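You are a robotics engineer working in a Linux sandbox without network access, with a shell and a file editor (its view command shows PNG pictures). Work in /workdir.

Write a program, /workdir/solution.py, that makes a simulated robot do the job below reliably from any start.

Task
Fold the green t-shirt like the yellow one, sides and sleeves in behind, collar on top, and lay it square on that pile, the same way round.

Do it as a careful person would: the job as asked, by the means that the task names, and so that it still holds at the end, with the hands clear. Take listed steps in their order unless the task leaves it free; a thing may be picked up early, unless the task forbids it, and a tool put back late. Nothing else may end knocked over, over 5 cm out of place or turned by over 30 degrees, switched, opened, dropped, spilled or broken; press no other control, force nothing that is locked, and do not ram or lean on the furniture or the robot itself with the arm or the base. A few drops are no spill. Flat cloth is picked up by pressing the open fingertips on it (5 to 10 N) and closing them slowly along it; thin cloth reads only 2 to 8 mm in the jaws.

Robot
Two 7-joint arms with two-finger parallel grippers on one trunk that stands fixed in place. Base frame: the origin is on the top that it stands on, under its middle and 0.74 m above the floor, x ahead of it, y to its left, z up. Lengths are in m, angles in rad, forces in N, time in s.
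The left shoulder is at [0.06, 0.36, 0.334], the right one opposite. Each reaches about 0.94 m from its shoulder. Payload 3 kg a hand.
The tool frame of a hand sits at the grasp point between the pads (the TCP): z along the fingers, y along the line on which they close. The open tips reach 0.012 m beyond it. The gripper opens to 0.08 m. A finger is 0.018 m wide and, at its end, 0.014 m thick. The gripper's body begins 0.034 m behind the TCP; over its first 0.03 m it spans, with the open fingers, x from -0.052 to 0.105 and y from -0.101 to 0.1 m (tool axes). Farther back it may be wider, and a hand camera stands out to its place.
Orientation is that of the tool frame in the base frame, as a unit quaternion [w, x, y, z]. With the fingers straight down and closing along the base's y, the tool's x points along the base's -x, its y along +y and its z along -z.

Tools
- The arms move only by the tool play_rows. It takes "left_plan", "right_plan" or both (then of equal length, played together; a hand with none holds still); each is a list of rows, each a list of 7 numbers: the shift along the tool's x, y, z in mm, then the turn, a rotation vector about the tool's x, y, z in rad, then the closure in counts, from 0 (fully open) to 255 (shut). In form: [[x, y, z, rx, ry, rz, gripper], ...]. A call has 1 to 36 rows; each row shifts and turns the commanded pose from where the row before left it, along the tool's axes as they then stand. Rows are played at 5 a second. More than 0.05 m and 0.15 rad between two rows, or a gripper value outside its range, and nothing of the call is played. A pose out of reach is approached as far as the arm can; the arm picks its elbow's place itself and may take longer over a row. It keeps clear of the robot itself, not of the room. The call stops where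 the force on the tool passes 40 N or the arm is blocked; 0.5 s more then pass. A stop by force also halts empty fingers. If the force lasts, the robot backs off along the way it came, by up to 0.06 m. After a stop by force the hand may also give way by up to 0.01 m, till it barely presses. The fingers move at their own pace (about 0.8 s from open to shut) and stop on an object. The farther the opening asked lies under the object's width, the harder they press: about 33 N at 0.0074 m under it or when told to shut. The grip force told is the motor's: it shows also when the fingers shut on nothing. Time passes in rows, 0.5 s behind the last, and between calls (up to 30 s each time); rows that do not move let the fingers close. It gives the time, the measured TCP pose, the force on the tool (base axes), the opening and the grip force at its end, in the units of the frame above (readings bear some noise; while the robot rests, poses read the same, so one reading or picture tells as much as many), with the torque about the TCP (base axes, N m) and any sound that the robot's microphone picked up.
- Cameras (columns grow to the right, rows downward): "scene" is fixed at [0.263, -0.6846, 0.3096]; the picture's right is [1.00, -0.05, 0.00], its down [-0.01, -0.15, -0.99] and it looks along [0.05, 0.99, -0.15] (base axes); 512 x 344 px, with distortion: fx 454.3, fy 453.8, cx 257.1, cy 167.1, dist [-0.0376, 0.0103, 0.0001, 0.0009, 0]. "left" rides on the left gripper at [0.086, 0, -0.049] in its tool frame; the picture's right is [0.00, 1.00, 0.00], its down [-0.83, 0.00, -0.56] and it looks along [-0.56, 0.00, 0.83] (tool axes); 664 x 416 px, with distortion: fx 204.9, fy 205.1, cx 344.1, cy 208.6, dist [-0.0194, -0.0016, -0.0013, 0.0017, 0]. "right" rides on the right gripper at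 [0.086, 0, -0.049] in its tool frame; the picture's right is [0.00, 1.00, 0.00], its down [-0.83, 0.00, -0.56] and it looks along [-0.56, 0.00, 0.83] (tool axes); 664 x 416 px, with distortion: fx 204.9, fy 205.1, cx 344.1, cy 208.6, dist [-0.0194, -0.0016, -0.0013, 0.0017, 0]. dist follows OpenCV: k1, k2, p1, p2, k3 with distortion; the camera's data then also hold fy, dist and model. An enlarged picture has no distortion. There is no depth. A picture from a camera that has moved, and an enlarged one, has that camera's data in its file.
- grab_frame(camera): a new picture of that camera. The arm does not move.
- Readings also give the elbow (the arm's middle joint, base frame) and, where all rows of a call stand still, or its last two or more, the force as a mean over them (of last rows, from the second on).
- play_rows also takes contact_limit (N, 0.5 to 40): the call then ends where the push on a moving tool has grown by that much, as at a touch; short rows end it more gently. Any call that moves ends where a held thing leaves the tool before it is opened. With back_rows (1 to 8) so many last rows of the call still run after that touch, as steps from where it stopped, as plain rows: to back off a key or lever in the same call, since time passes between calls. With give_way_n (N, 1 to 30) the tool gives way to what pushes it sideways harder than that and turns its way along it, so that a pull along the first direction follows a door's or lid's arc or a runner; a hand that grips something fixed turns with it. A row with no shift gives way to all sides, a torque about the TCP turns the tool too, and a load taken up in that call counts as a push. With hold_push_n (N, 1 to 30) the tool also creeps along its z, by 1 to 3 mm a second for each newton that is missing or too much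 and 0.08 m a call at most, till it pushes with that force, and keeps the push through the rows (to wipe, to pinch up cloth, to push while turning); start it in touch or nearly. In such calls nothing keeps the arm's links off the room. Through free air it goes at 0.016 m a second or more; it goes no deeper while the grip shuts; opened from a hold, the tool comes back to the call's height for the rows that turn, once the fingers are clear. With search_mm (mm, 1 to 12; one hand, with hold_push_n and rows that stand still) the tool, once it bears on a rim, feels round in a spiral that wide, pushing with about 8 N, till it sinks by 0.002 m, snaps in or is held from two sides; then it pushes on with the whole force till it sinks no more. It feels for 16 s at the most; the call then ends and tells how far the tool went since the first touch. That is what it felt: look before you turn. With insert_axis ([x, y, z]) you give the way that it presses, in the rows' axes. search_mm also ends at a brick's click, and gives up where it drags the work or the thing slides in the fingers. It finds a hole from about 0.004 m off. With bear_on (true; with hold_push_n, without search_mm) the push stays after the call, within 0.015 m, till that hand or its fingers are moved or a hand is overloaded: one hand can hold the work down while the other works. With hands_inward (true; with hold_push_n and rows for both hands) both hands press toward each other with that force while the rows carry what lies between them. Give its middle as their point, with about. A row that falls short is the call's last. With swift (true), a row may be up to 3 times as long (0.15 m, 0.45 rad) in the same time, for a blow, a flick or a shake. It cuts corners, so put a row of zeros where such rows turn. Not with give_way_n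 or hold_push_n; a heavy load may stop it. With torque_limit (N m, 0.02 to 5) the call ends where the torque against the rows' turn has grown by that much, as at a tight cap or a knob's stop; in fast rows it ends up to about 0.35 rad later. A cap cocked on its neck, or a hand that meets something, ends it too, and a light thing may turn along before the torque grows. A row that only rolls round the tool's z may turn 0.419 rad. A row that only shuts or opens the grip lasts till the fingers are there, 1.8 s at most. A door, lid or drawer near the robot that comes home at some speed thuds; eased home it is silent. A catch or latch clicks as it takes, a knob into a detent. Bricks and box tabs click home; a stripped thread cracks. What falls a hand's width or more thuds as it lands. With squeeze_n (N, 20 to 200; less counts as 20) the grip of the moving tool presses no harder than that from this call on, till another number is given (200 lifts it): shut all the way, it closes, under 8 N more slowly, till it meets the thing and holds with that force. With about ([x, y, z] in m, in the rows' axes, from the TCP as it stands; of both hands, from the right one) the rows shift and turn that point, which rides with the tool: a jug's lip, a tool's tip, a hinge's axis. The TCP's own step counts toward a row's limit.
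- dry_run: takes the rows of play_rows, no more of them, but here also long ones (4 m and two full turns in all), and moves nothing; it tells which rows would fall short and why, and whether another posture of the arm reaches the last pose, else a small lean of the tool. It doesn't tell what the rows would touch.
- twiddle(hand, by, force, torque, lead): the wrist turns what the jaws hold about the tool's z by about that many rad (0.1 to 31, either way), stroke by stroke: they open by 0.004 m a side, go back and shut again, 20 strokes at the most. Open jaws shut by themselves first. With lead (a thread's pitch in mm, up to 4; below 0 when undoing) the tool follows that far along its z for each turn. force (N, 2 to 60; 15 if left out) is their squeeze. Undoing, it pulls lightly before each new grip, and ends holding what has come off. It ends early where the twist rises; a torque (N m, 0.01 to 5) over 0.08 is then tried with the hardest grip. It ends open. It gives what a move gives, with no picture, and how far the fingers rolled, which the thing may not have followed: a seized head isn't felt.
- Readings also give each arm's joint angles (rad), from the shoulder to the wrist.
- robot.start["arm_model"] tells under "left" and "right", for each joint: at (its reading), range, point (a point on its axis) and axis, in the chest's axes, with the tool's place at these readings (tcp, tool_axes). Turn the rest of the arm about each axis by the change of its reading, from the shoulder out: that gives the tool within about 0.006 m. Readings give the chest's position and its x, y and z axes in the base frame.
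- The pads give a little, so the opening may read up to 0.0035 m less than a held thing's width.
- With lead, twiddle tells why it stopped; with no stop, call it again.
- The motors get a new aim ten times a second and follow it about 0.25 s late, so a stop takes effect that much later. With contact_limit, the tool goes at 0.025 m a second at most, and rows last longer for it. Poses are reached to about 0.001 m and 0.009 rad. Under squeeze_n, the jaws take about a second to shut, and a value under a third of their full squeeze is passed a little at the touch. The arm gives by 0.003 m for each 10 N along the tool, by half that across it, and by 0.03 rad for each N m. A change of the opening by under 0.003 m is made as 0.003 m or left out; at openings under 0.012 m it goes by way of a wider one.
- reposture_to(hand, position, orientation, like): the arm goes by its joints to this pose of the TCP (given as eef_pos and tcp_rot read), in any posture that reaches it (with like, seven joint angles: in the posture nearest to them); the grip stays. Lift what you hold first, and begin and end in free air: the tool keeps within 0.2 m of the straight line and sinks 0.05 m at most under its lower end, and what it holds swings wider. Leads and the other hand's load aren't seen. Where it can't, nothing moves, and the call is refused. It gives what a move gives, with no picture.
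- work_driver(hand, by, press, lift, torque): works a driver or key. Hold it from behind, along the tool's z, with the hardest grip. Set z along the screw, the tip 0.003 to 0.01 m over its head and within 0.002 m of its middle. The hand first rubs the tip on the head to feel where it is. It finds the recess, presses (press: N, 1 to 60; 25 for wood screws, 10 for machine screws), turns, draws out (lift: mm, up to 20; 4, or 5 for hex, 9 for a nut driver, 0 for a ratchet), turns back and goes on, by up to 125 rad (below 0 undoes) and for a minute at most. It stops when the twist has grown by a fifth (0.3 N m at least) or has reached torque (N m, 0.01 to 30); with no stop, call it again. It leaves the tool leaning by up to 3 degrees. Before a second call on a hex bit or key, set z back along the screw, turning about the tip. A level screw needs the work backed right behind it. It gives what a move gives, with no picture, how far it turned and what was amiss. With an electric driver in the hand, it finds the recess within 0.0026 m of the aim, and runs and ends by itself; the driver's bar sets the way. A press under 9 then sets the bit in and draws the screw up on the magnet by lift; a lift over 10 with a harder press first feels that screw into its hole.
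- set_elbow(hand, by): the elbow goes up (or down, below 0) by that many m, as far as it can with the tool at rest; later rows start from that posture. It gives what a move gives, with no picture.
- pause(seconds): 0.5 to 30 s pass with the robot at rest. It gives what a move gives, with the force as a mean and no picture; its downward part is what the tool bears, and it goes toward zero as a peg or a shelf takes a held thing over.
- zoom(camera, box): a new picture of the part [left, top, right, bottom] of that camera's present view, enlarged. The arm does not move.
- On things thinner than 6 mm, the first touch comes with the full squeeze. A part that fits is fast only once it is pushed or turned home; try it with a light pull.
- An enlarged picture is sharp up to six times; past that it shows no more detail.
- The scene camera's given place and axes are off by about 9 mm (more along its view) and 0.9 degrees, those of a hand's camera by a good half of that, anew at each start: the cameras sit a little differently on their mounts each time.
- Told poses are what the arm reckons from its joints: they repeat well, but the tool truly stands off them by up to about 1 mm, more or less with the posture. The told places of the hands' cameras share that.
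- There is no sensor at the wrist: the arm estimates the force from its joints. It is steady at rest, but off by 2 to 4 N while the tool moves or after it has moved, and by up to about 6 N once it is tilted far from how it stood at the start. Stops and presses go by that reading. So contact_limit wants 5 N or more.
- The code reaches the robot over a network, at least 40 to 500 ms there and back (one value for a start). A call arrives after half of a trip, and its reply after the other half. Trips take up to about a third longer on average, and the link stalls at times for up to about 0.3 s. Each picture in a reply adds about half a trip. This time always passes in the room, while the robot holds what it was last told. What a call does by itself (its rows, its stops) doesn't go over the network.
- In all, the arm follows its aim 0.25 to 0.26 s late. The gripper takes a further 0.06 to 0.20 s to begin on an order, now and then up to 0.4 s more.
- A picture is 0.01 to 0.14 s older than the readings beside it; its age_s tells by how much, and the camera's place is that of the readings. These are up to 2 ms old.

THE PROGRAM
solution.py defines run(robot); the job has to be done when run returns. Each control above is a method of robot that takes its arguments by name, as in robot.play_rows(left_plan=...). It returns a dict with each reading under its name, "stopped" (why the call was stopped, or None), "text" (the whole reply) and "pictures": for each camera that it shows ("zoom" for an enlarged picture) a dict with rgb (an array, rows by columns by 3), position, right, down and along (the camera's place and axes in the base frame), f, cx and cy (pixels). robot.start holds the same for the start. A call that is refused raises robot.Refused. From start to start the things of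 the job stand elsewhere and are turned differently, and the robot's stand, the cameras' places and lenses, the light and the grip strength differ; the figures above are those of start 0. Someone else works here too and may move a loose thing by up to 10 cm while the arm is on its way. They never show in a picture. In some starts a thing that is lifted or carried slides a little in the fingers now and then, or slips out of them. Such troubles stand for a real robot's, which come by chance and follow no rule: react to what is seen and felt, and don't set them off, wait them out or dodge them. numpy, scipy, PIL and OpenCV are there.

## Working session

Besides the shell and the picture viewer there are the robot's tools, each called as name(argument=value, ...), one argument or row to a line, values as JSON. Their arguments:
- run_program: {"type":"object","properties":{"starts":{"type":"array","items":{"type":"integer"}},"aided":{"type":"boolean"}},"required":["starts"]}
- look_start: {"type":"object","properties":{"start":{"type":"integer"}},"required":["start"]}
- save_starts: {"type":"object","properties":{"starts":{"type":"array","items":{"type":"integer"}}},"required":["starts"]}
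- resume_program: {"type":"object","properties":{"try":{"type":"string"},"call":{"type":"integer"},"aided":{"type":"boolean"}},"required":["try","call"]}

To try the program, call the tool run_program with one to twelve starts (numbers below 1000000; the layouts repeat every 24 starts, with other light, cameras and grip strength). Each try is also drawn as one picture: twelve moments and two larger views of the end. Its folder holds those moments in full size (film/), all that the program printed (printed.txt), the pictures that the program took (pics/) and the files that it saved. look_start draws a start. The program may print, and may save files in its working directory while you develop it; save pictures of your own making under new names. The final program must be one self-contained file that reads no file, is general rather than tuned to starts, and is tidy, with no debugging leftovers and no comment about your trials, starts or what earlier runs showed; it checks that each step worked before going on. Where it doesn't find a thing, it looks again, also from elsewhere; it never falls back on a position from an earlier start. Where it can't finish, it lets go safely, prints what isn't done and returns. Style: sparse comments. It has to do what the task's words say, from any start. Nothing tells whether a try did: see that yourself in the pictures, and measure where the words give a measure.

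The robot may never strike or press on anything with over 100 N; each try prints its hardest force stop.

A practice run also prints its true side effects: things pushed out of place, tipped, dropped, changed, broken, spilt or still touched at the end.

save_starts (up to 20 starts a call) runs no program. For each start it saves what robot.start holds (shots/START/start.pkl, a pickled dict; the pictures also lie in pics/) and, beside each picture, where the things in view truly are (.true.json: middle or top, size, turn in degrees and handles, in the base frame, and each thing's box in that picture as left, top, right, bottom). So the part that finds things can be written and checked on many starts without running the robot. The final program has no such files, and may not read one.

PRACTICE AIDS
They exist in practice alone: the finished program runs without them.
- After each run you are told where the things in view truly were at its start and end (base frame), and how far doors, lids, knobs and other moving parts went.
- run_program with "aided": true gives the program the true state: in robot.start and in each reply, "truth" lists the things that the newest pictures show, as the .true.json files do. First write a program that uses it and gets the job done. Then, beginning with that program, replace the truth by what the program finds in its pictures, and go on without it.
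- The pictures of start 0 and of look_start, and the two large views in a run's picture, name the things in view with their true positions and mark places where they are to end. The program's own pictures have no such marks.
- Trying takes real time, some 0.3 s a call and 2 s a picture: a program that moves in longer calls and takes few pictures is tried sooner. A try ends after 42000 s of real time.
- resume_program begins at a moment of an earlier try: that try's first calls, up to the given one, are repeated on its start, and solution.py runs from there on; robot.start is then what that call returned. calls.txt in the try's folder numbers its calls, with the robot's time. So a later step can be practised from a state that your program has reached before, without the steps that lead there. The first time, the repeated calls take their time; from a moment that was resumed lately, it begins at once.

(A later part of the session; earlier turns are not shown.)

View /workdir/tmp/a.png

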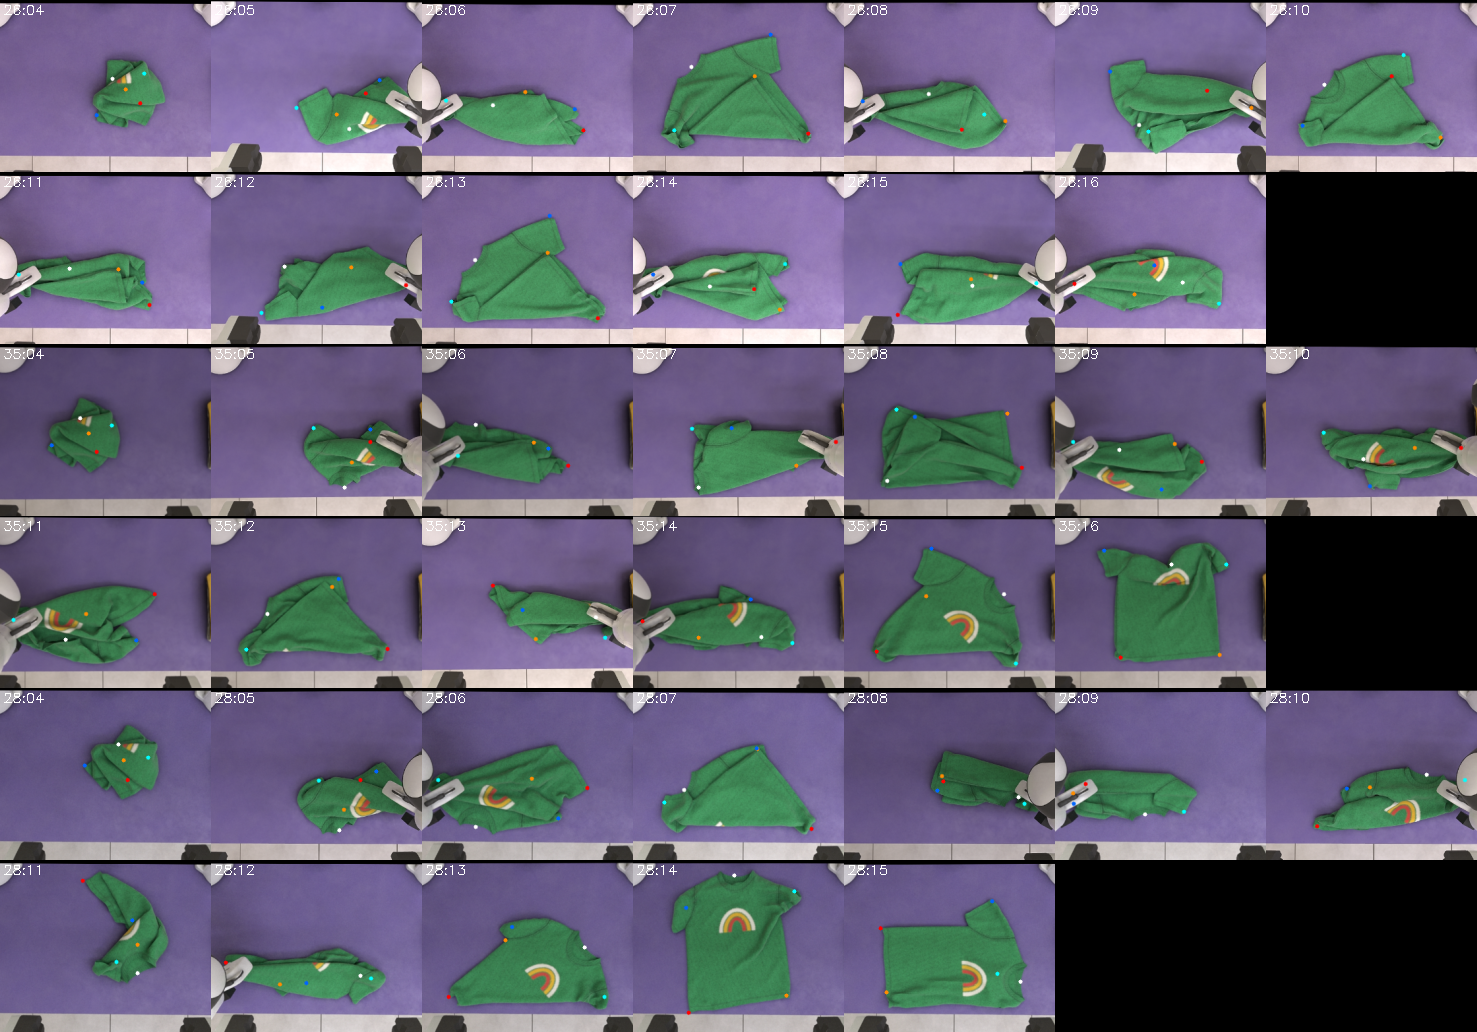

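```bash
cd /workdir; python3 dev/tops2.py 022 43,55 "5:12" 0.68; for s in 43 55; do echo "== $s"; grep -E "^>>|^  fit" runs/022_start$s/log.txt | cut -c1-190 | sed -n 3,12p | sed 's/  */ /g'; done; grep -B7 -A3 "cut short" runs/022_start57/log.txt | cut -c1-330;  grep -B4 "slipped" runs/022_start28/log.txt | cut -c1-250
```

```text
== 43
 fit A0.081 p0.95 q0.60 t0.94 s0.23 h0.00 c0.82 [0.35 0.201] -1.10 len 0.262 spans [194 221 237 236 224 213 201 195] [123 109 91 76 64 51 35 27]
>> hanging the shirt by its top
 fit A0.115 p1.11 q0.67 t0.74 s0.59 h0.43 c0.64 [0.096 0.069] -0.21 len 0.404 spans [211 229 215 159 157 155 152 148] [121 96 107 122 135 145 152 139]
>> hanging the shirt by its hem
 fit A0.122 p1.14 q0.88 t0.80 s0.85 h0.53 c0.75 [0.114 0.026] 0.01 len 0.388 spans [195 184 174 169 173 173 172 168] [162 167 167 160 142 140 135 131]
>> folding the first side behind
 fit A0.112 p1.12 q0.00 t0.00 s0.26 h0.00 c0.92 [ 0.42 -0.22] 1.67 len 0.426 spans [ 94 98 101 108 112 118 123 124] [201 237 211 150 146 141 138 133]
>> drawing the shirt out by its tips
 fit A0.086 p0.00 q0.40 t0.93 s0.44 h0.04 c0.00 [ 0.253 -0.146] 0.70 len 0.261 spans [170 182 180 177 160 94 72 53] [204 227 243 237 224 211 196 158]
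>> drawing the shirt out by its tips
== 55
 fit A0.094 p1.22 q0.73 t0.91 s0.44 h0.03 c0.88 [0.252 0.113] -0.64 len 0.265 spans [217 245 249 239 225 213 203 164] [208 220 212 211 189 116 95 69]
>> hanging the shirt by its top
 fit A0.106 p0.00 q0.51 t0.00 s0.88 h0.95 c0.00 [0.073 0.019] -0.02 len 0.415 spans [182 177 152 157 160 162 163 156] [155 166 157 158 160 161 160 159]
>> hanging the shirt by its hem
 fit A0.043 p0.84 q0.36 t0.00 s0.15 h0.18 c0.00 [ 0.075 -0.174] 0.41 len 0.289 spans [ 74 78 94 91 86 86 93 108] [20 34 60 68 70 66 70 73]
>> drawing the shirt out by its tips
 fit A0.103 p1.21 q0.79 t0.96 s0.48 h0.19 c0.84 [0.246 0.138] -0.75 len 0.308 spans [201 225 245 229 210 158 157 156] [210 217 226 197 119 96 75 50]
>> hanging the shirt by its top
 fit A0.106 p0.00 q0.51 t0.01 s0.89 h0.97 c0.00 [0.067 0.031] -0.07 len 0.416 spans [-68 221 174 155 158 162 163 164] [177 171 151 153 156 159 161 160]
>> hanging the shirt by its hem
  t=213.6 real=5650 play n=5 hold l:[0.351 0.146 0.016] w=0.0270 F=[-0.1 -0.1  3.6] q=[ 0.39  0.34  0.13  2.7  -0.77  0.21 -0.38] r:[ 0.325 -0.203  0.018] w=0.0270 F=[-1.4 -2.6  2.8] q=[ 0.24  0.33  0.34  2.69 -0.86  0.64 -0.08]
    !! ['stops so far: 5, the hardest at 56 N', 'stopped in row 2 (right hand): the force on the tool passed its limit at 49 N (the readings are from after the stop); the commanded pose is now the measured one']
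  t=218.1 real=5792 play n=3 hold l:[0.351 0.146 0.016] w=0.0041 F=[0.1 1.  3. ] q=[ 0.39  0.34  0.13  2.7  -0.77  0.21 -0.38] r:[ 0.325 -0.203  0.018] w=0.0044 F=[-1.  -1.3  0.6] q=[ 0.24  0.32  0.34  2.69 -0.86  0.64 -0.08]
    !! ['stops so far: 6, the hardest at 56 N', 'stopped in row 3 (right hand): the force on the tool passed its limit at 50 N (the readings are from after the stop); the commanded pose is now the measured one']
  t=219.2 real=5834 play n=1 hold l:[0.351 0.146 0.016] w=0.0044 F=[-0.4  2.   7.7] q=[ 0.39  0.35  0.13  2.7  -0.78  0.21 -0.38] r:[ 0.325 -0.203  0.017] w=0.0044 F=[0.3 0.7 4.1] q=[ 0.24  0.33  0.34  2.69 -0.87  0.64 -0.08]
  t=220.3 real=5871 play n=21 l:[0.351 0.146 0.016] w=0.0041 F=[0.6 0.9 3.1] q=[ 0.39  0.34  0.13  2.7  -0.78  0.21 -0.38] r:[ 0.325 -0.203  0.017] w=0.0044 F=[-1.6 -2.9  4.2] q=[ 0.24  0.33  0.34  2.69 -0.87  0.64 -0.08]
    !! ['stops so far: 7, the hardest at 56 N', 'stopped in row 1 (right hand): the force on the tool passed its limit at 46 N (the readings are from after the stop); the commanded pose is now the measured one']
>> setback: a move was cut short
  t=227.3 real=6036 play n=4 l:[0.366 0.146 0.065] w=0.0303 F=[0.3 0.2 0.4] q=[ 0.23  0.18  0.32  2.74 -0.49  0.33 -0.63] r:[ 0.34  -0.203  0.067] w=0.0303 F=[-1.7 -2.3 -0.7] q=[ 0.19  0.15  0.41  2.72 -0.66  0.71 -0.28]
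  plan 5 options cpu 0.0 best ['2.0']
    chose 0 base 0.0 leans l0.6,0.0 r0.2,0.0 |  |
  t=190.4 real=5961 play n=10 l:[0.42  0.201 0.361] w=0.0045 F=[0.4 0.4 0.5] q=[ 0.44 -0.5  -0.02  2.49 -0.01  1.14 -0.27] r:[ 0.42  -0.2    0.358] w=0.0015 F=[-0.9 -0.4 -3.5] q=[-0.18 -0.58  0.52  2.49  0.3   1.18  0.02]
  t=192.0 real=6008 play n=5 l:[0.42  0.201 0.361] w=0.0045 F=[ 1.4 -0.1  0.5] q=[ 0.43 -0.49 -0.01  2.49 -0.01  1.15 -0.27] r:[ 0.419 -0.201  0.357] w=0.0015 F=[-1.6 -0.1  0.6] q=[-0.17 -0.57  0.52  2.49  0.3   1.18  0.02]
  t=194.9 real=6120 play n=21 l:[0.202 0.199 0.27 ] w=0.0045 F=[0.9 0.4 0.1] q=[ 0.56 -0.47  0.04  2.72  0.26  1.65 -0.19] r:[ 0.203 -0.2    0.27 ] w=0.0000 F=[-0.7 -1.2  0.2] q=[-0.02 -0.62  0.52  2.76  0.5   1.72  0.03]
    !! ['stopped in row 11 (right hand): the held thing left the tool; the commanded pose is now the measured one']
>> setback: the cloth slipped out of the fingers
```

View /workdir/tmp/a.png

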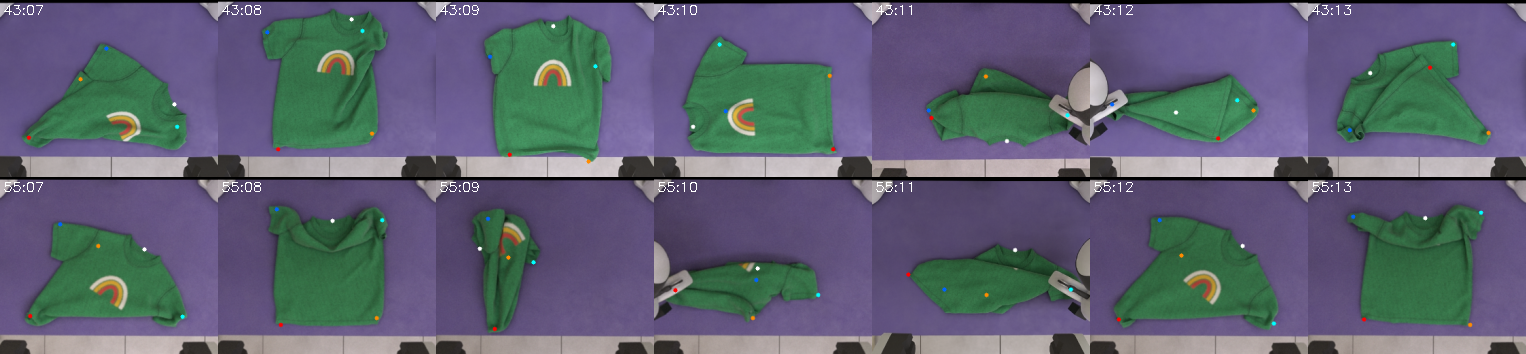

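```bash
cd /workdir; wc -l dev/new/*.py; cat dev/new/c_job.py
```

```text
  358 dev/new/a_arms.py
  315 dev/new/b_see.py
  657 dev/new/c_job.py
   29 dev/new/y_dry.py
   42 dev/new/y_edge.py
  101 dev/new/z_dbg.py
 1502 total


# ---------------------------------------------------------------- moves

LOOK_X, LOOK_HEIGHT = 0.35, 0.55
HUB_X = 0.42
PRESS = 7.5
FINGER_TIP = 0.011
# From above, the pile's outline lies this far under its top, and looks this much too small.
RIM_DEPTH, HIDDEN_RIM = 0.011, 0.007
PINCH_LEANS = np.array([0, 0.12, -0.12, 0.25, -0.25, 0.33, -0.33, 0.42, -0.38, 0.47])
SHOULDER = np.array([0.06, 0.36])
OUTWARD = np.array([1.0, 0.0])

# Where to pinch, the direction in which the jaws close, and how far that direction may be off.
Grip = namedtuple("Grip", "xy closing slack")


def overhead(xy, height, yaw=0.0):
    """The state in which the hand's camera looks straight down on xy."""
    wanted = state((0, 0), 0, yaw, CAMERA_TILT * direction(yaw), FULL_OPEN)
    wanted[PLACE] = np.r_[xy, height] - rotation(wanted).apply(CAMERA_AT)[0]
    return wanted


def parked(hand):
    return state((0.46, 0.49 * SIDE[hand]), 0.33, -0.4 * SIDE[hand], (0.25, 0))


def reaching(hand, xy):
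    """The lean that eases the arm: away from its shoulder when near it, toward it when far."""
    out = xy - SHOULDER * [1, SIDE[hand]]
    return unit(out) * np.interp(np.linalg.norm(out), [0.2, 0.35, 0.55, 0.72, 0.9], [0.7, 0.4, 0.1, 0, -0.65])


def splay(apart):
    """The lean that takes a wrist away from the other hand when that one is close."""
    return unit(apart) * np.interp(np.linalg.norm(apart), [0.11, 0.2], [0.33, 0])


def yaws_for(hand, grip, turn):
    """Costs and yaws that suit a grip which is then turned by that much."""
    middle = -1.45 * SIDE[hand] - turn / 2
    for off in sorted({0, grip.slack, -grip.slack}):
        yaw = middle + wrap(grip.closing + off - np.pi / 2 - middle, np.pi)
        for choice in (yaw, yaw - np.copysign(np.pi, yaw - middle)):
            if abs(choice - middle) + abs(turn) / 2 < 3.1:
                yield 3 * abs(off) + max(0, abs(choice - middle) - 1.7), choice


class Bar:
    """The hands' fingertips as the ends of a rigid bar; at turn 0 it lies along y, the left at +y."""

    def __init__(self, places, yaws):
        left, right = (places[h] for h in HANDS)
        self.centre, self.half = (left + right) / 2, np.linalg.norm(left - right) / 2
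        self.turn = wrap(heading(left - right) - np.pi / 2)
        self.yaws = {h: yaws[h] - self.turn for h in HANDS}

    def at(self, centre, z, turn=0.0, lean=(0, 0), pace=STEADY, half=None, play=1.0):
        goals = {}
        for hand in HANDS:
            out = SIDE[hand] * (half or self.half) * direction(turn + np.pi / 2)
            eased = reaching(hand, centre + out) @ direction(turn) * direction(turn)
            wanted = splay(2 * out) + (eased if lean is None else lean)
            goals[hand] = leaning(state(centre + out, z, self.yaws[hand] + turn, wanted, 0), play)
            goals[hand][:, :2] += FINGER_TIP * goals[hand][:, LEAN]
        return step(goals, pace)

    def lift(self, hub, z):
        """Up from the table and round to hang over the hub."""
        return [self.at(0.75 * self.centre + 0.25 * hub, 0.12, self.turn),
                self.at(hub + [0.02, 0], 0.75 * z, 0.6 * self.turn), self.at(hub, z)]

    def lay(self, end, low, way, length, room, half=None):
        """Down a slope as long as the cloth, so that it is drawn flat behind the hands."""
        start = end - room * way
        lean = 0.3 * OUTWARD
        return [self.at(start, length + 0.015, lean=lean), step({}, rows=2),
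                self.at(start, min(room, length), lean=lean),
                self.at(end - 0.5 * room * way, 0.5 * room + 0.3 * low, lean=lean, pace=0.2),
                self.at(end - 0.04 * way, low + 0.02, lean=lean, pace=0.18, half=half, play=0.8),
                self.at(end, low, lean=lean, pace=GENTLE, half=half, play=0.8)]


# ---------------------------------------------------------------- the job

LAST_START, TIME_LIMIT = 600, 1000
MOST_HOLDS, MOST_SETBACKS = 5, 12
HEAP_AREA = 0.055
# Half the width of the folded strip at the shoulders, which widen again as it hangs, and at the hem.
SHOULDER_V, SHOULDER_HALF, HEM_HALF = 0.045, 0.072, 0.087
# The strip is held at this share of its length, and this far from its middle line.
CROSS_SHARE, CROSS_U = 0.525, 0.052


class Job:
    def __init__(self, robot):
        self.robot = robot
        self.hands = Hands(robot, self.ground)
        self.pile = None
        self.camera_error = np.zeros(3)
        self.front = None
        self.sides_folded = 0
        self.strip_angle = None
        self.ends_held = []
        self.misses = 0
        self.laid = False
        self.undone = []

    def ground(self, xy):
        """The height to keep above: the pile, the table, or a slope down from its front edge."""
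        if self.pile is None:
            return 0.0
        return self.pile.ground(xy) - 0.4 * np.maximum(0, xy[..., 0] - self.front - 0.005)

    def beside_pile(self, room):
        """The y nearest to the robot's middle that leaves that much room up to the pile."""
        return min(0.0, self.pile.centre[1] - self.pile.width / 2 - room)

    @property
    def middle(self):
        return self.beside_pile(0.3)

    @property
    def hub(self):
        return np.array([HUB_X, self.middle])

    # ---- moving

    def go(self, steps):
        """Plays settled steps and checks that nothing was met or lost."""
        holding = [h for h in HANDS if self.hands.holds(h)]
        arrived = self.hands.play(steps)
        if not arrived:
            self.hands.clearance = min(0.045, self.hands.clearance + 0.01)
            last = [s for s in steps if any(h in s for h in HANDS)][-1]
            arrived = not self.hands.reading["stopped"] and self.hands.play([{**last, "pace": GENTLE}])
        if not all(self.hands.holds(h) for h in holding):
            raise Trouble("the cloth slipped out of the fingers")
        if not arrived:
            raise Trouble("a move was cut short")

    def move(self, *options):
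        self.go(self.hands.plan(options)[1])

    def go_to(self, goals):
        """Takes empty hands to their goals, up and out of each other's way."""
        def rising(hand, share, out):
            now, goal = self.hands.state(hand), goals[hand]
            xy = now[:2] + share * (goal[:2] - now[:2]) + [0, out * SIDE[hand]]
            return leaning(state((max(xy[0], 0.36), xy[1]), max(now[2], 0.2), now[YAW] + share * (goal[YAW] - now[YAW]),
                                 (0, 0), goal[OPENING]))

        goals = {h: goal for h, goal in goals.items() if np.abs(self.hands.state(h) - goal)[:6].max() > 0.02}
        if not goals:
            return
        options = [(0, [step(goals, FAST), step({})])]
        options += [(1, [step({h: rising(h, share, out) for h in goals}, FAST), step(goals, FAST)])
                    for share in (0, 0.4) for out in (0.05, 0.2)]
        try:
            self.go([s for s in self.hands.plan(options)[1] if any(h in s for h in HANDS)])
        except Trouble:
            if any(self.hands.holds(h) for h in HANDS):
                raise
            for hand in sorted(goals, key=lambda h: -abs(goals[h][1])):
                self.hands.straighten(hand, goals[hand])
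        for hand, goal in goals.items():
            if self.hands.twist(hand) > 0.5:
                with contextlib.suppress(self.robot.Refused):
                    self.hands.straighten(hand, goal)

    def approach(self, grips, yaws, opening, height, others=()):
        """Three steps that bring the open fingertips just over their grips."""
        away = {h: splay(grip.xy - grips.get(OTHER[h], grip).xy) for h, grip in grips.items()}

        def touching(hand, above):
            xy, axis = grips[hand].xy, direction(yaws[hand])
            z = self.pile.ground(xy) + height + above
            return np.array([state(xy + axis * np.tan(lean) * (height - 0.004), z, yaws[hand], lean * axis, opening)
                             for lean in sorted(PINCH_LEANS, key=lambda lean: abs(lean - away[hand] @ axis))])

        def waiting(hand):
            x, y = grips[hand].xy + 0.1 * away[hand]
            return leaning(state((max(x, 0.33), y + 0.1 * SIDE[hand]), 0.24, yaws[hand], away[hand], opening))

        return [step({**{h: waiting(h) for h in grips}, **{h: parked(h) for h in others}}, FAST),
                step({h: touching(h, 0.05) for h in grips}, FAST, pressing=True),
                step({h: touching(h, 0) for h in grips}, pressing=True)]

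    def press(self, hands, rows):
        """Lets the fingertips sink until they press lightly; tells whether they do."""
        for count in (rows, 4, 4, 4, 4, 4):
            self.hands.play([step({h: state() for h in hands}, rows=count)], hold_push_n=PRESS)
            if all(self.hands.reading[h + "_ft_force"][2] > 0.55 * PRESS for h in hands):
                return True
        return False

    def pinch(self, hands, height):
        """Presses the open fingertips on the cloth and closes them slowly along it."""
        arms = self.hands
        self.press(hands, 7 if height > 0.024 else 4)
        for _ in range(3):
            arms.opening.update({h: arms.width(h) for h in hands})
            rows = int(np.ceil((max(arms.width(h) for h in hands) - 0.016) / 0.006))
            slowly = [step({h: state(opening=0.014) for h in hands}, rows=rows)] if rows > 0 else []
            arms.play(slowly + [step({h: state(opening=0) for h in hands})], hold_push_n=PRESS)
            if not arms.reading["stopped"]:
                break
        self.misses = 0 if all(arms.holds(h) for h in hands) else self.misses + 1
        if self.misses:
            raise Trouble("a pinch caught no cloth")

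    def let_go(self, hands=HANDS, ways=((0.015, 0, 0.05),), opening=0.022):
        """Opens the fingers and takes them away by these offsets, one after the other."""
        def shifted(hand, way):
            *xy, z = self.hands.place(hand) + way
            return state(xy, z)

        self.hands.play([step({h: state(opening=opening) for h in hands})]
                        + [step({h: shifted(h, way) for h in hands}, GENTLE) for way in ways])

    def put_down(self):
        """Lowers whatever is still held onto the table and lets go of it."""
        arms = self.hands
        holding = [h for h in HANDS if arms.holds(h)]
        if any(arms.place(h)[2] > 0.12 for h in holding):
            shift = self.hub - [0.04, 0] - np.mean([arms.place(h)[:2] for h in holding], 0)
            goals = {h: leaning(state(arms.place(h)[:2] + shift, 0.08, lean=(0, 0))) for h in holding}
            aside = {h: parked(h) for h in HANDS if h not in holding}
            try:
                arms.play(arms.plan([(0, [step(aside), step(goals)])])[1])
            except Trouble:
                pass
        low = [h for h in HANDS if h in holding or arms.place(h)[2] < 0.12]
        if low:
            self.let_go(low, opening=0.03)

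    def held_bar(self):
        now = {h: self.hands.state(h) for h in HANDS}
        return Bar({h: s[:2] - FINGER_TIP * s[LEAN] for h, s in now.items()},
                   {h: s[YAW] for h, s in now.items()})

    def pick_up(self, pairs, routes, opening=0.04, height=0.02, spare=0.0):
        """Pinches one of the (cost, left grip, right grip) pairs; gives the bar and its route."""
        options, bars = [], []
        for cost, *pair in pairs:
            grips = dict(zip(HANDS, pair))
            turn = -wrap(heading(pair[0].xy - pair[1].xy) - np.pi / 2)
            if abs(turn) > 2.3:
                continue
            for (a, left), (b, right) in itertools.product(*(yaws_for(h, grips[h], turn) for h in HANDS)):
                yaws = {"left": left, "right": right}
                bar = Bar({h: grips[h].xy for h in HANDS}, yaws)
                bar.half += spare
                for extra, steps in routes(bar):
                    options.append((cost + a + b + extra, self.approach(grips, yaws, opening, height) + steps))
                    bars.append(bar)
        index, steps = self.hands.plan(options)
        self.go(steps[:3])
        self.pinch(HANDS, height)
        return bars[index], steps[3:]

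    # ---- looking

    def picture(self, hand, xy, height=LOOK_HEIGHT, yaw=0.0, wide=False):
        goals = {hand: overhead(xy, height, yaw)}
        if not self.hands.holds(OTHER[hand]):
            goals[OTHER[hand]] = parked(OTHER[hand])
        self.go_to(goals)
        if wide:
            picture = self.robot.grab_frame(camera=hand)["pictures"][hand]
        else:
            lens = self.robot.start["pictures"][hand]
            box = np.array([lens["cx"], lens["cy"]] * 2) + lens["f"] * np.array([-0.75, -0.53, 0.75, 0.41])
            picture = self.robot.zoom(camera=hand, box=[int(b) for b in box])["pictures"]["zoom"]
        return {**picture, "position": np.array(picture["position"]) - self.camera_error * (hand == "left")}

    def search(self, find, height, hand="left"):
        """Looks all over the table until that thing is found; gives it and the picture."""
        for y in (0, 0.3, -0.25):
            try:
                picture = self.picture(hand, (LOOK_X, y * SIDE[hand]), wide=True)
                return find(plan_view(picture, height)), picture
            except (Trouble, self.robot.Refused) as trouble:
                missing = trouble
        raise missing

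    def look(self, hand="left"):
        try:
            shirt = Shirt(plan_view(self.picture(hand, (LOOK_X, self.middle)), 0.005), self.pile)
            if np.abs(shirt.outline[:, 1] - self.middle).max() < 0.39:
                return shirt
        except Trouble:
            pass
        shirt = self.search(lambda rgb: Shirt(rgb, self.pile), 0.005, hand)[0]
        return Shirt(plan_view(self.picture(hand, (LOOK_X, shirt.centre[1])), 0.005), self.pile)

    def see_pile(self, xy, height, yaw=0.0):
        picture = self.picture("left", xy, LOOK_HEIGHT + height, yaw)
        return Pile(plan_view(picture, height - RIM_DEPTH), height)

    def feel_top(self, xy, guess):
        """The height at which the fingertips meet the pile."""
        above = state(xy, guess + 0.055, 0, reaching("left", xy), 0.03)
        self.go_to({"left": above})
        self.hands.play([step({"left": state(z=guess - 0.025)}, rows=20)], contact_limit=8)
        met = self.hands.reading["stopped"] and self.press(["left"], 4)
        height = self.hands.place("left")[2] - FINGER_TIP
        self.go([step({"left": above})])
        if not met or height < 0.008:
            raise Trouble("the pile is not where it was seen")
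        return height

    def find_pile(self):
        """Finds the pile and feels its height; several views of it tell the camera's error."""
        self.camera_error = np.zeros(3)
        guess = 0.04
        far, wide = self.search(lambda rgb: Pile(rgb, guess), guess - RIM_DEPTH)
        first, second = (self.see_pile(far.centre, guess, yaw) for yaw in (-np.pi / 4, np.pi / 4))
< truncated lines 329-392 >
                       for n, tip in enumerate(tips) for hand in HANDS]
        hand = self.trail(choices, 0.06, 0.045)
        for enough in (0.44, 0.425, 0.39, 0):
            shirt = self.look(OTHER[hand])
            held = self.hands.place(hand)[:2]
            tip = shirt.farthest(held)
            grip = self.tip_grip(shirt, tip)
            if np.linalg.norm(tip - held) > enough:
                break
            self.let_go([hand], opening=0.04)
            hand = self.trail([(0, OTHER[hand], grip)], 0.045, 0.03)
        free = OTHER[hand]
        self.move(*[(cost, self.approach({free: grip}, {free: yaw}, 0.045, 0.03))
                    for cost, yaw in yaws_for(free, grip, 0)])
        self.pinch([free], 0.03)

    def open_diagonally(self):
        """Shakes the shirt out from its held diagonal and lays it down."""
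        bar = self.held_bar()
        bar.half -= 0.006
        end = np.array([self.front - 0.058, self.middle])
        lift = bar.lift(self.hub, 0.36)
        steps = self.hands.plan([(20 * (0.29 - room), lift + bar.lay(end, 0.035, OUTWARD, 0.31, room))
                                 for room in (0.29, 0.26, 0.23, 0.19)])[1]
        self.go(steps[:3])
        self.shake()
        self.go(steps[3:])
        self.let_go(opening=0.04)

    def shake(self):
        now = {h: self.hands.place(h) for h in HANDS}
        self.go([step({h: state(p[:2] + [dx, 0], p[2] + dz) for h, p in now.items()}, 0.6)
                 for dx, dz in ((0.04, 0.03), (-0.04, -0.01), (0.04, 0.03), (-0.04, -0.01), (0, 0))])

    def hang_open(self, grips, height, z, widest):
        """Hangs the shirt from a left and a right grip and draws them apart until the cloth is taut."""
        if np.linalg.norm(grips[0].xy - grips[1].xy) < 0.16:
            raise OutOfReach("that end of the shirt is not spread")
        bar, steps = self.pick_up([(0, *grips)], lambda bar: [(0, bar.lift(self.hub, z))], height=height)
        self.go(steps)
        apart = min(0.07, widest - bar.half)
        if apart > 0.004:
            self.hands.play([step({h: state(self.hands.place(h)[:2] + [0, SIDE[h] * apart]) for h in HANDS})],
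                            contact_limit=5)
        held = self.held_bar()
        held.half -= 0.006
        return held

    def hold_top(self, shirt, frame, sides):
        """Hangs the shirt by its sleeves or shoulders, and lays it with the hem away from the robot."""
        grips = [self.tip_grip(shirt, shirt.extreme(frame.way([side, -0.9]))) for side in sides]
        bar = self.hang_open(grips, 0.028, 0.42, 0.22)
        print("hanging the shirt by its top")
        self.ends_held.append("top")
        self.move(*[(40 * out + 15 * low, bar.lay(np.array([self.front - 0.35 + out, self.middle]), low, -OUTWARD,
                                                  0.36, 0.37, min(bar.half, 0.14)))
                    for out in (0, 0.02, 0.045, 0.08) for low in (0.035, 0.06, 0.1)])
        self.let_go(ways=[(0.01, 0, 0.05)])

    def hold_hem(self, shirt, frame, sides):
        """Hangs the shirt by its hem, and lays it with the collar toward the robot."""
        corners = [shirt.extreme(frame.way([side, 1])) - frame.way([0.021 * side, 0.032]) for side in sides]
        grips = [Grip(shirt.inside(xy, 0.016 + 0.004 * self.misses, self.front - 0.025), frame.angle, 0.6)
                 for xy in corners]
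        bar = self.hang_open(grips, 0.022, 0.44, 0.15)
        print("hanging the shirt by its hem")
        self.ends_held.append("hem")
        end = np.array([self.front - 0.025, self.beside_pile(0.275)])
        self.move(*[(30 * (0.375 - room), bar.lay(end, 0.024, OUTWARD, 0.385, room))
                    for room in (0.375, 0.36, 0.345, 0.325, 0.3)])
        self.let_go()

    def open_out(self, shirt, fit):
        """One more step toward a flat shirt: hanging it by one end lets the other fall open."""
        last = self.ends_held[-1] if self.ends_held else None
        # The sides that the left and the right hand must take for the shirt to come down face up.
        # Laid by its top it is face up, though the collar may hang over the print.
        sides = (1, -1) if shirt.print_share > 0.15 or last == "top" else (-1, 1)
        merits = {self.hold_top: fit.top + 0.1 + 0.45 * (last == "hem")}
        if fit.sides > 0.48 and (last != "hem" or fit.collar > 0.45):
            merits[self.hold_hem] = fit.hem + 0.5 * fit.sides + 0.3 * (last == "top")
        if shirt.area > HEAP_AREA and len(self.ends_held) < MOST_HOLDS and not self.sides_folded:
            for hold in sorted(merits, key=merits.get, reverse=True):
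                try:
                    if merits[hold] > 0.75:
                        return hold(shirt, fit.frame, sides)
                except OutOfReach:
                    if any(self.hands.holds(h) for h in HANDS):
                        raise
        self.sides_folded, self.ends_held = 0, []
        self.draw_out(shirt, fit.frame, sides)
        self.open_diagonally()

    # ---- folding

    def sides_behind(self, fit):
        """How many sides are folded, if the shirt lies straight and face up; else None."""
        if fit.collar < 0.45 or min(fit.ends(u)[1] for u in (-0.04, 0, 0.04)) < LENGTH - 0.045:
            return None
        spans = fit.spans()[1]
        count = np.sum(spans.min(0) < 0.115)
        folded = (spans[:5].min(0) > 0.06) & (spans.max(0) < 0.12) & (np.ptp(spans, axis=0) < 0.045)
        return count if count == folded.sum() <= self.sides_folded else None

    def line_grips(self, fit, shoulder_u, hem_u, way, inset=0.0):
        """Left and right grips on a fold line, as seen in the direction of that way."""
        ends = fit.frame.table([[shoulder_u, SHOULDER_V], [hem_u, fit.ends(hem_u)[1] - 0.03]])
        line = np.linspace(*ends, 100)
        line = line[(line[:, 0] >= line[:, 0].min() + inset) & (line[:, 0] < self.front - 0.014)]
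        closing = heading(ends[1] - ends[0]) + np.pi / 2
        if len(line) < 75:
            raise OutOfReach("the fold line is not on the table")
        return [Grip(xy, closing, 0) for xy in sorted(line[[0, -1]], key=lambda p: -p @ [-way[1], way[0]])]

    def fold_first_side(self, fit):
        """Lifts the shirt along one fold line and lays it down over that side."""
        print("folding the first side behind")
        low, high = fit.span(0.31)
        hem_middle = (low + high) / 2 if high - low > 0.28 else 0
        pairs = [(300 * inset, *self.line_grips(fit, side * SHOULDER_HALF, hem_middle + side * HEM_HALF,
                                                side * fit.frame.across, inset))
                 for side in (1, -1) for inset in (0, 0.015, 0.035)]
        end = np.array([self.front - 0.038, self.beside_pile(0.26)])
        bar, steps = self.pick_up(pairs, lambda bar: [
            (30 * (0.3 - room), bar.lift(self.hub, 0.37) + bar.lay(end, 0.026, OUTWARD, 0.325, room))
            for room in (0.3, 0.275, 0.25)], spare=0.004)
        self.go(steps)
        self.let_go()
        self.sides_folded, self.strip_angle = 1, fit.frame.angle - bar.turn

    def fold_second_side(self, fit):
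        """Lifts the other fold line over the first and brings it back, so that its side falls under."""
        print("folding the second side behind")
        stations, spans = fit.spans()
        side = 1 if spans[:, 1].mean() < spans[:, 0].mean() else -1
        edge = np.polyval(np.polyfit(stations, spans[:, max(side, 0)], 1), [SHOULDER_V, LENGTH - 0.03])
        way = side * fit.frame.across
        pair = self.line_grips(fit, side * (edge[0] - 3 * SHOULDER_HALF) / 2, side * (edge[1] - 2 * HEM_HALF), way)

        def route(bar):
            def at(out, z, pace):
                return bar.at(bar.centre + out * direction(bar.turn), z, bar.turn, -0.1 * way, pace, play=0.6)

            return [(0, [at(0.06, 0.1, 0.15), at(0.16, 0.175, 0.15), step({}, rows=2),
                         at(0.095, 0.12, GENTLE), at(0.03, 0.045, GENTLE), at(0.008, 0.028, 0.1)])]

        self.go(self.pick_up([(0, *pair)], route, height=0.022, spare=0.003)[1])
        self.let_go(ways=[(0, 0, 0.05)])
        self.sides_folded = 2

    def fold_onto_pile(self, fit):
        """Lifts the strip across its middle and lays it on the pile, the collar's half on top."""
        print("folding the shirt across and onto the pile")
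        self.check_pile()
        stations, spans = fit.spans()
        skew, shift = np.polyfit(stations, (spans[:, 1] - spans[:, 0]) / 2, 1)
        strip = Frame(fit.frame.table([shift, 0]), fit.frame.angle + skew)
        v = CROSS_SHARE * np.clip(fit.ends(0)[1], LENGTH, LENGTH + 0.04)
        # Grips well inside the edges hold the folded sides, which would else swing out.
        pairs = [(400 * (left + right), *(Grip(strip.table([u, v]), strip.angle, 0)
                                          for u in (CROSS_U + left, -CROSS_U - right)))
                 for left, right in ((0, 0), (0.004, 0.004), (0.009, 0.009), (0.016, 0.016))]
        pile = self.pile
        way, turn = pile.frame.along, pile.frame.angle

        def route(bar):
            end = pile.frame.table([strip.local(bar.centre)[0], pile.length - 0.026])
            # The ends leave the table before the turn, which would drag the folded sides open.
            lift = [bar.at(bar.centre, z, bar.turn, pace=0.15) for z in (0.12, 0.25)] + [
                bar.at(self.hub + [0, 0.03], 0.29, bar.turn / 2), bar.at(self.hub + [-0.02, 0.06], 0.32)]
            for room, nearer in itertools.product((0.18, 0.16), (0, 0.008)):
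                def at(back, up, pace=GENTLE):
                    return bar.at(end - back * way - [0, nearer], pile.height + up, turn, None, pace, play=0.6)

                yield 100 * (0.18 - room) + 300 * nearer, lift + [
                    at(0.07, 0.28, STEADY), at(room, 0.25, 0.15), step({}, rows=2),
                    at(room - 0.005, 0.214), at(0.085, 0.135), at(0, 0.033 + nearer)]

        self.go(self.pick_up(pairs, route, 0.05, 0.026)[1])
        # On their way out the fingers stroke the pinched fold flat.
        self.let_go(ways=[(*0.03 * way, 0.004), (*0.04 * way, 0.06)], opening=0.03)
        self.laid = True
        self.pat_down()

    def pat_down(self):
        """Smooths the folded shirt with the open fingertips, from its fold toward its collar."""
        def at(v, up):
            xy = self.pile.frame.table([0, v])
            return state(xy, self.pile.height + up, self.pile.frame.angle, reaching("left", xy) * OUTWARD, FULL_OPEN)

        self.go_to({"left": at(0.2, 0.1), "right": parked("right")})
        self.move((0, [s for v in (0.2, 0.15, 0.1) for s in (
            step({"left": at(v, 0.07)}), step({"left": at(v, 0.024)}, 0.1),
            step({}, rows=2), step({"left": at(v, 0.07)}))]))

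    def shirt_on_pile(self, xy):
        picture = self.picture("left", xy, LOOK_HEIGHT + self.pile.height)
        return plan_view(picture, self.pile.height + 0.022)

    def take_off_pile(self, shirt):
        print("taking the shirt off the pile")
        shirt = Shirt(self.shirt_on_pile(shirt.centre))
        grip = Grip(shirt.inside(shirt.centre, 0.04, self.front - 0.03), np.pi / 2, 0.7)
        carry = [step({"left": leaning(state(xy, z, -0.5, (0.3, 0), 0))})
                 for xy, z in (((0.38, grip.xy[1]), 0.3), (self.hub, 0.45))]
        steps = self.hands.plan([(cost, self.approach({"left": grip}, {"left": yaw}, 0.06, 0.05, ["right"]) + carry)
                                 for cost, yaw in yaws_for("left", grip, 0)])[1]
        self.go(steps[:3])
        self.pinch(["left"], 0.05)
        self.go(steps[3:])
        self.put_down()
        self.sides_folded, self.ends_held = 0, []

    def faults(self, rgb):
        """What is wrong with the shirt as it lies on the pile."""
        pile, shirt = self.pile, Shirt(rgb)
        low, high = np.percentile(pile.frame.local(shirt.outline), [0.5, 99.5], axis=0)
        # How far it stands out beyond the right, the collar's, the left and the far edge.
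        out = np.r_[[-pile.width / 2, 0] - low, high - [pile.width / 2, pile.length]]
        size = high - low - [pile.width, pile.length] - HIDDEN_RIM
        fit = Fit(shirt, pile.frame.angle)
        collar = pile.frame.local(fit.frame.origin)[0] - (low[0] + high[0]) / 2
        bare = MAP_POINTS[colours(rgb)[2] & (distance_to(shirt.mask) > 0.03) & (pile.distance(MAP_POINTS) < 0.07)]
        angle = pile.frame.angle + wrap(shirt.box()[1] - pile.frame.angle, np.pi / 2)
        bulges = [shirt.bulge(angle + turn) for turn in (-np.pi / 2, 0, np.pi / 2)]
        print("edges", np.round(out, 3), "size", np.round(size, 3), "collar %.3f %.2f" % (collar, fit.collar), len(bare), "bulges", np.round(bulges, 3), "angle %.3f" % (angle - pile.frame.angle))
        checks = {"it is not square on the pile": np.abs(out - HIDDEN_RIM / 2).max() > 0.025 or len(bare) > 200,
                  "it is not the size of the others": np.abs(size).max() > 0.025,
                  "something sticks out": max(bulges) > 0.015,
                  "its collar is not in the middle on top": fit.collar < 0.4 or abs(collar) > 0.02}
        return [fault for fault, found in checks.items() if found]

    def advance(self):
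        """Looks how things stand and does the next step; tells whether there is more to do."""
        if self.laid:
            rgb = self.shirt_on_pile(self.pile.centre)
            self.laid = False
            self.undone = self.faults(rgb)
            return bool(self.undone) and self.hands.reading["time"] < LAST_START
        self.undone = ["the shirt is not folded and not on the pile"]
        if self.pile is None:
            self.find_pile()
        shirt = self.look()
        if np.mean(self.pile.distance(shirt.points) < 0) > 0.04:
            self.take_off_pile(shirt)
            self.pile = None
            return True
        fit = Fit(shirt, self.strip_angle if self.sides_folded else None)
        sides = self.sides_behind(fit)
        if sides is not None:
            with contextlib.suppress(OutOfReach):
                (self.fold_first_side, self.fold_second_side, self.fold_onto_pile)[sides](fit)
                return True
        if not self.laid:
            self.open_out(shirt, fit)
        return True


def run(robot):
    job = Job(robot)
    setbacks = 0
    while (job.laid or job.hands.reading["time"] < TIME_LIMIT) and setbacks < MOST_SETBACKS:
        try:
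            if not job.advance():
                break
        except (Trouble, robot.Refused) as trouble:
            print("setback:", trouble)
            setbacks += 1
            with contextlib.suppress(Trouble, robot.Refused):
                job.put_down()
    with contextlib.suppress(Trouble, robot.Refused):
        job.go_to({h: parked(h) for h in HANDS})
    print("not done: " + "; ".join(job.undone) if job.undone else "done: the shirt lies folded on the pile")
```

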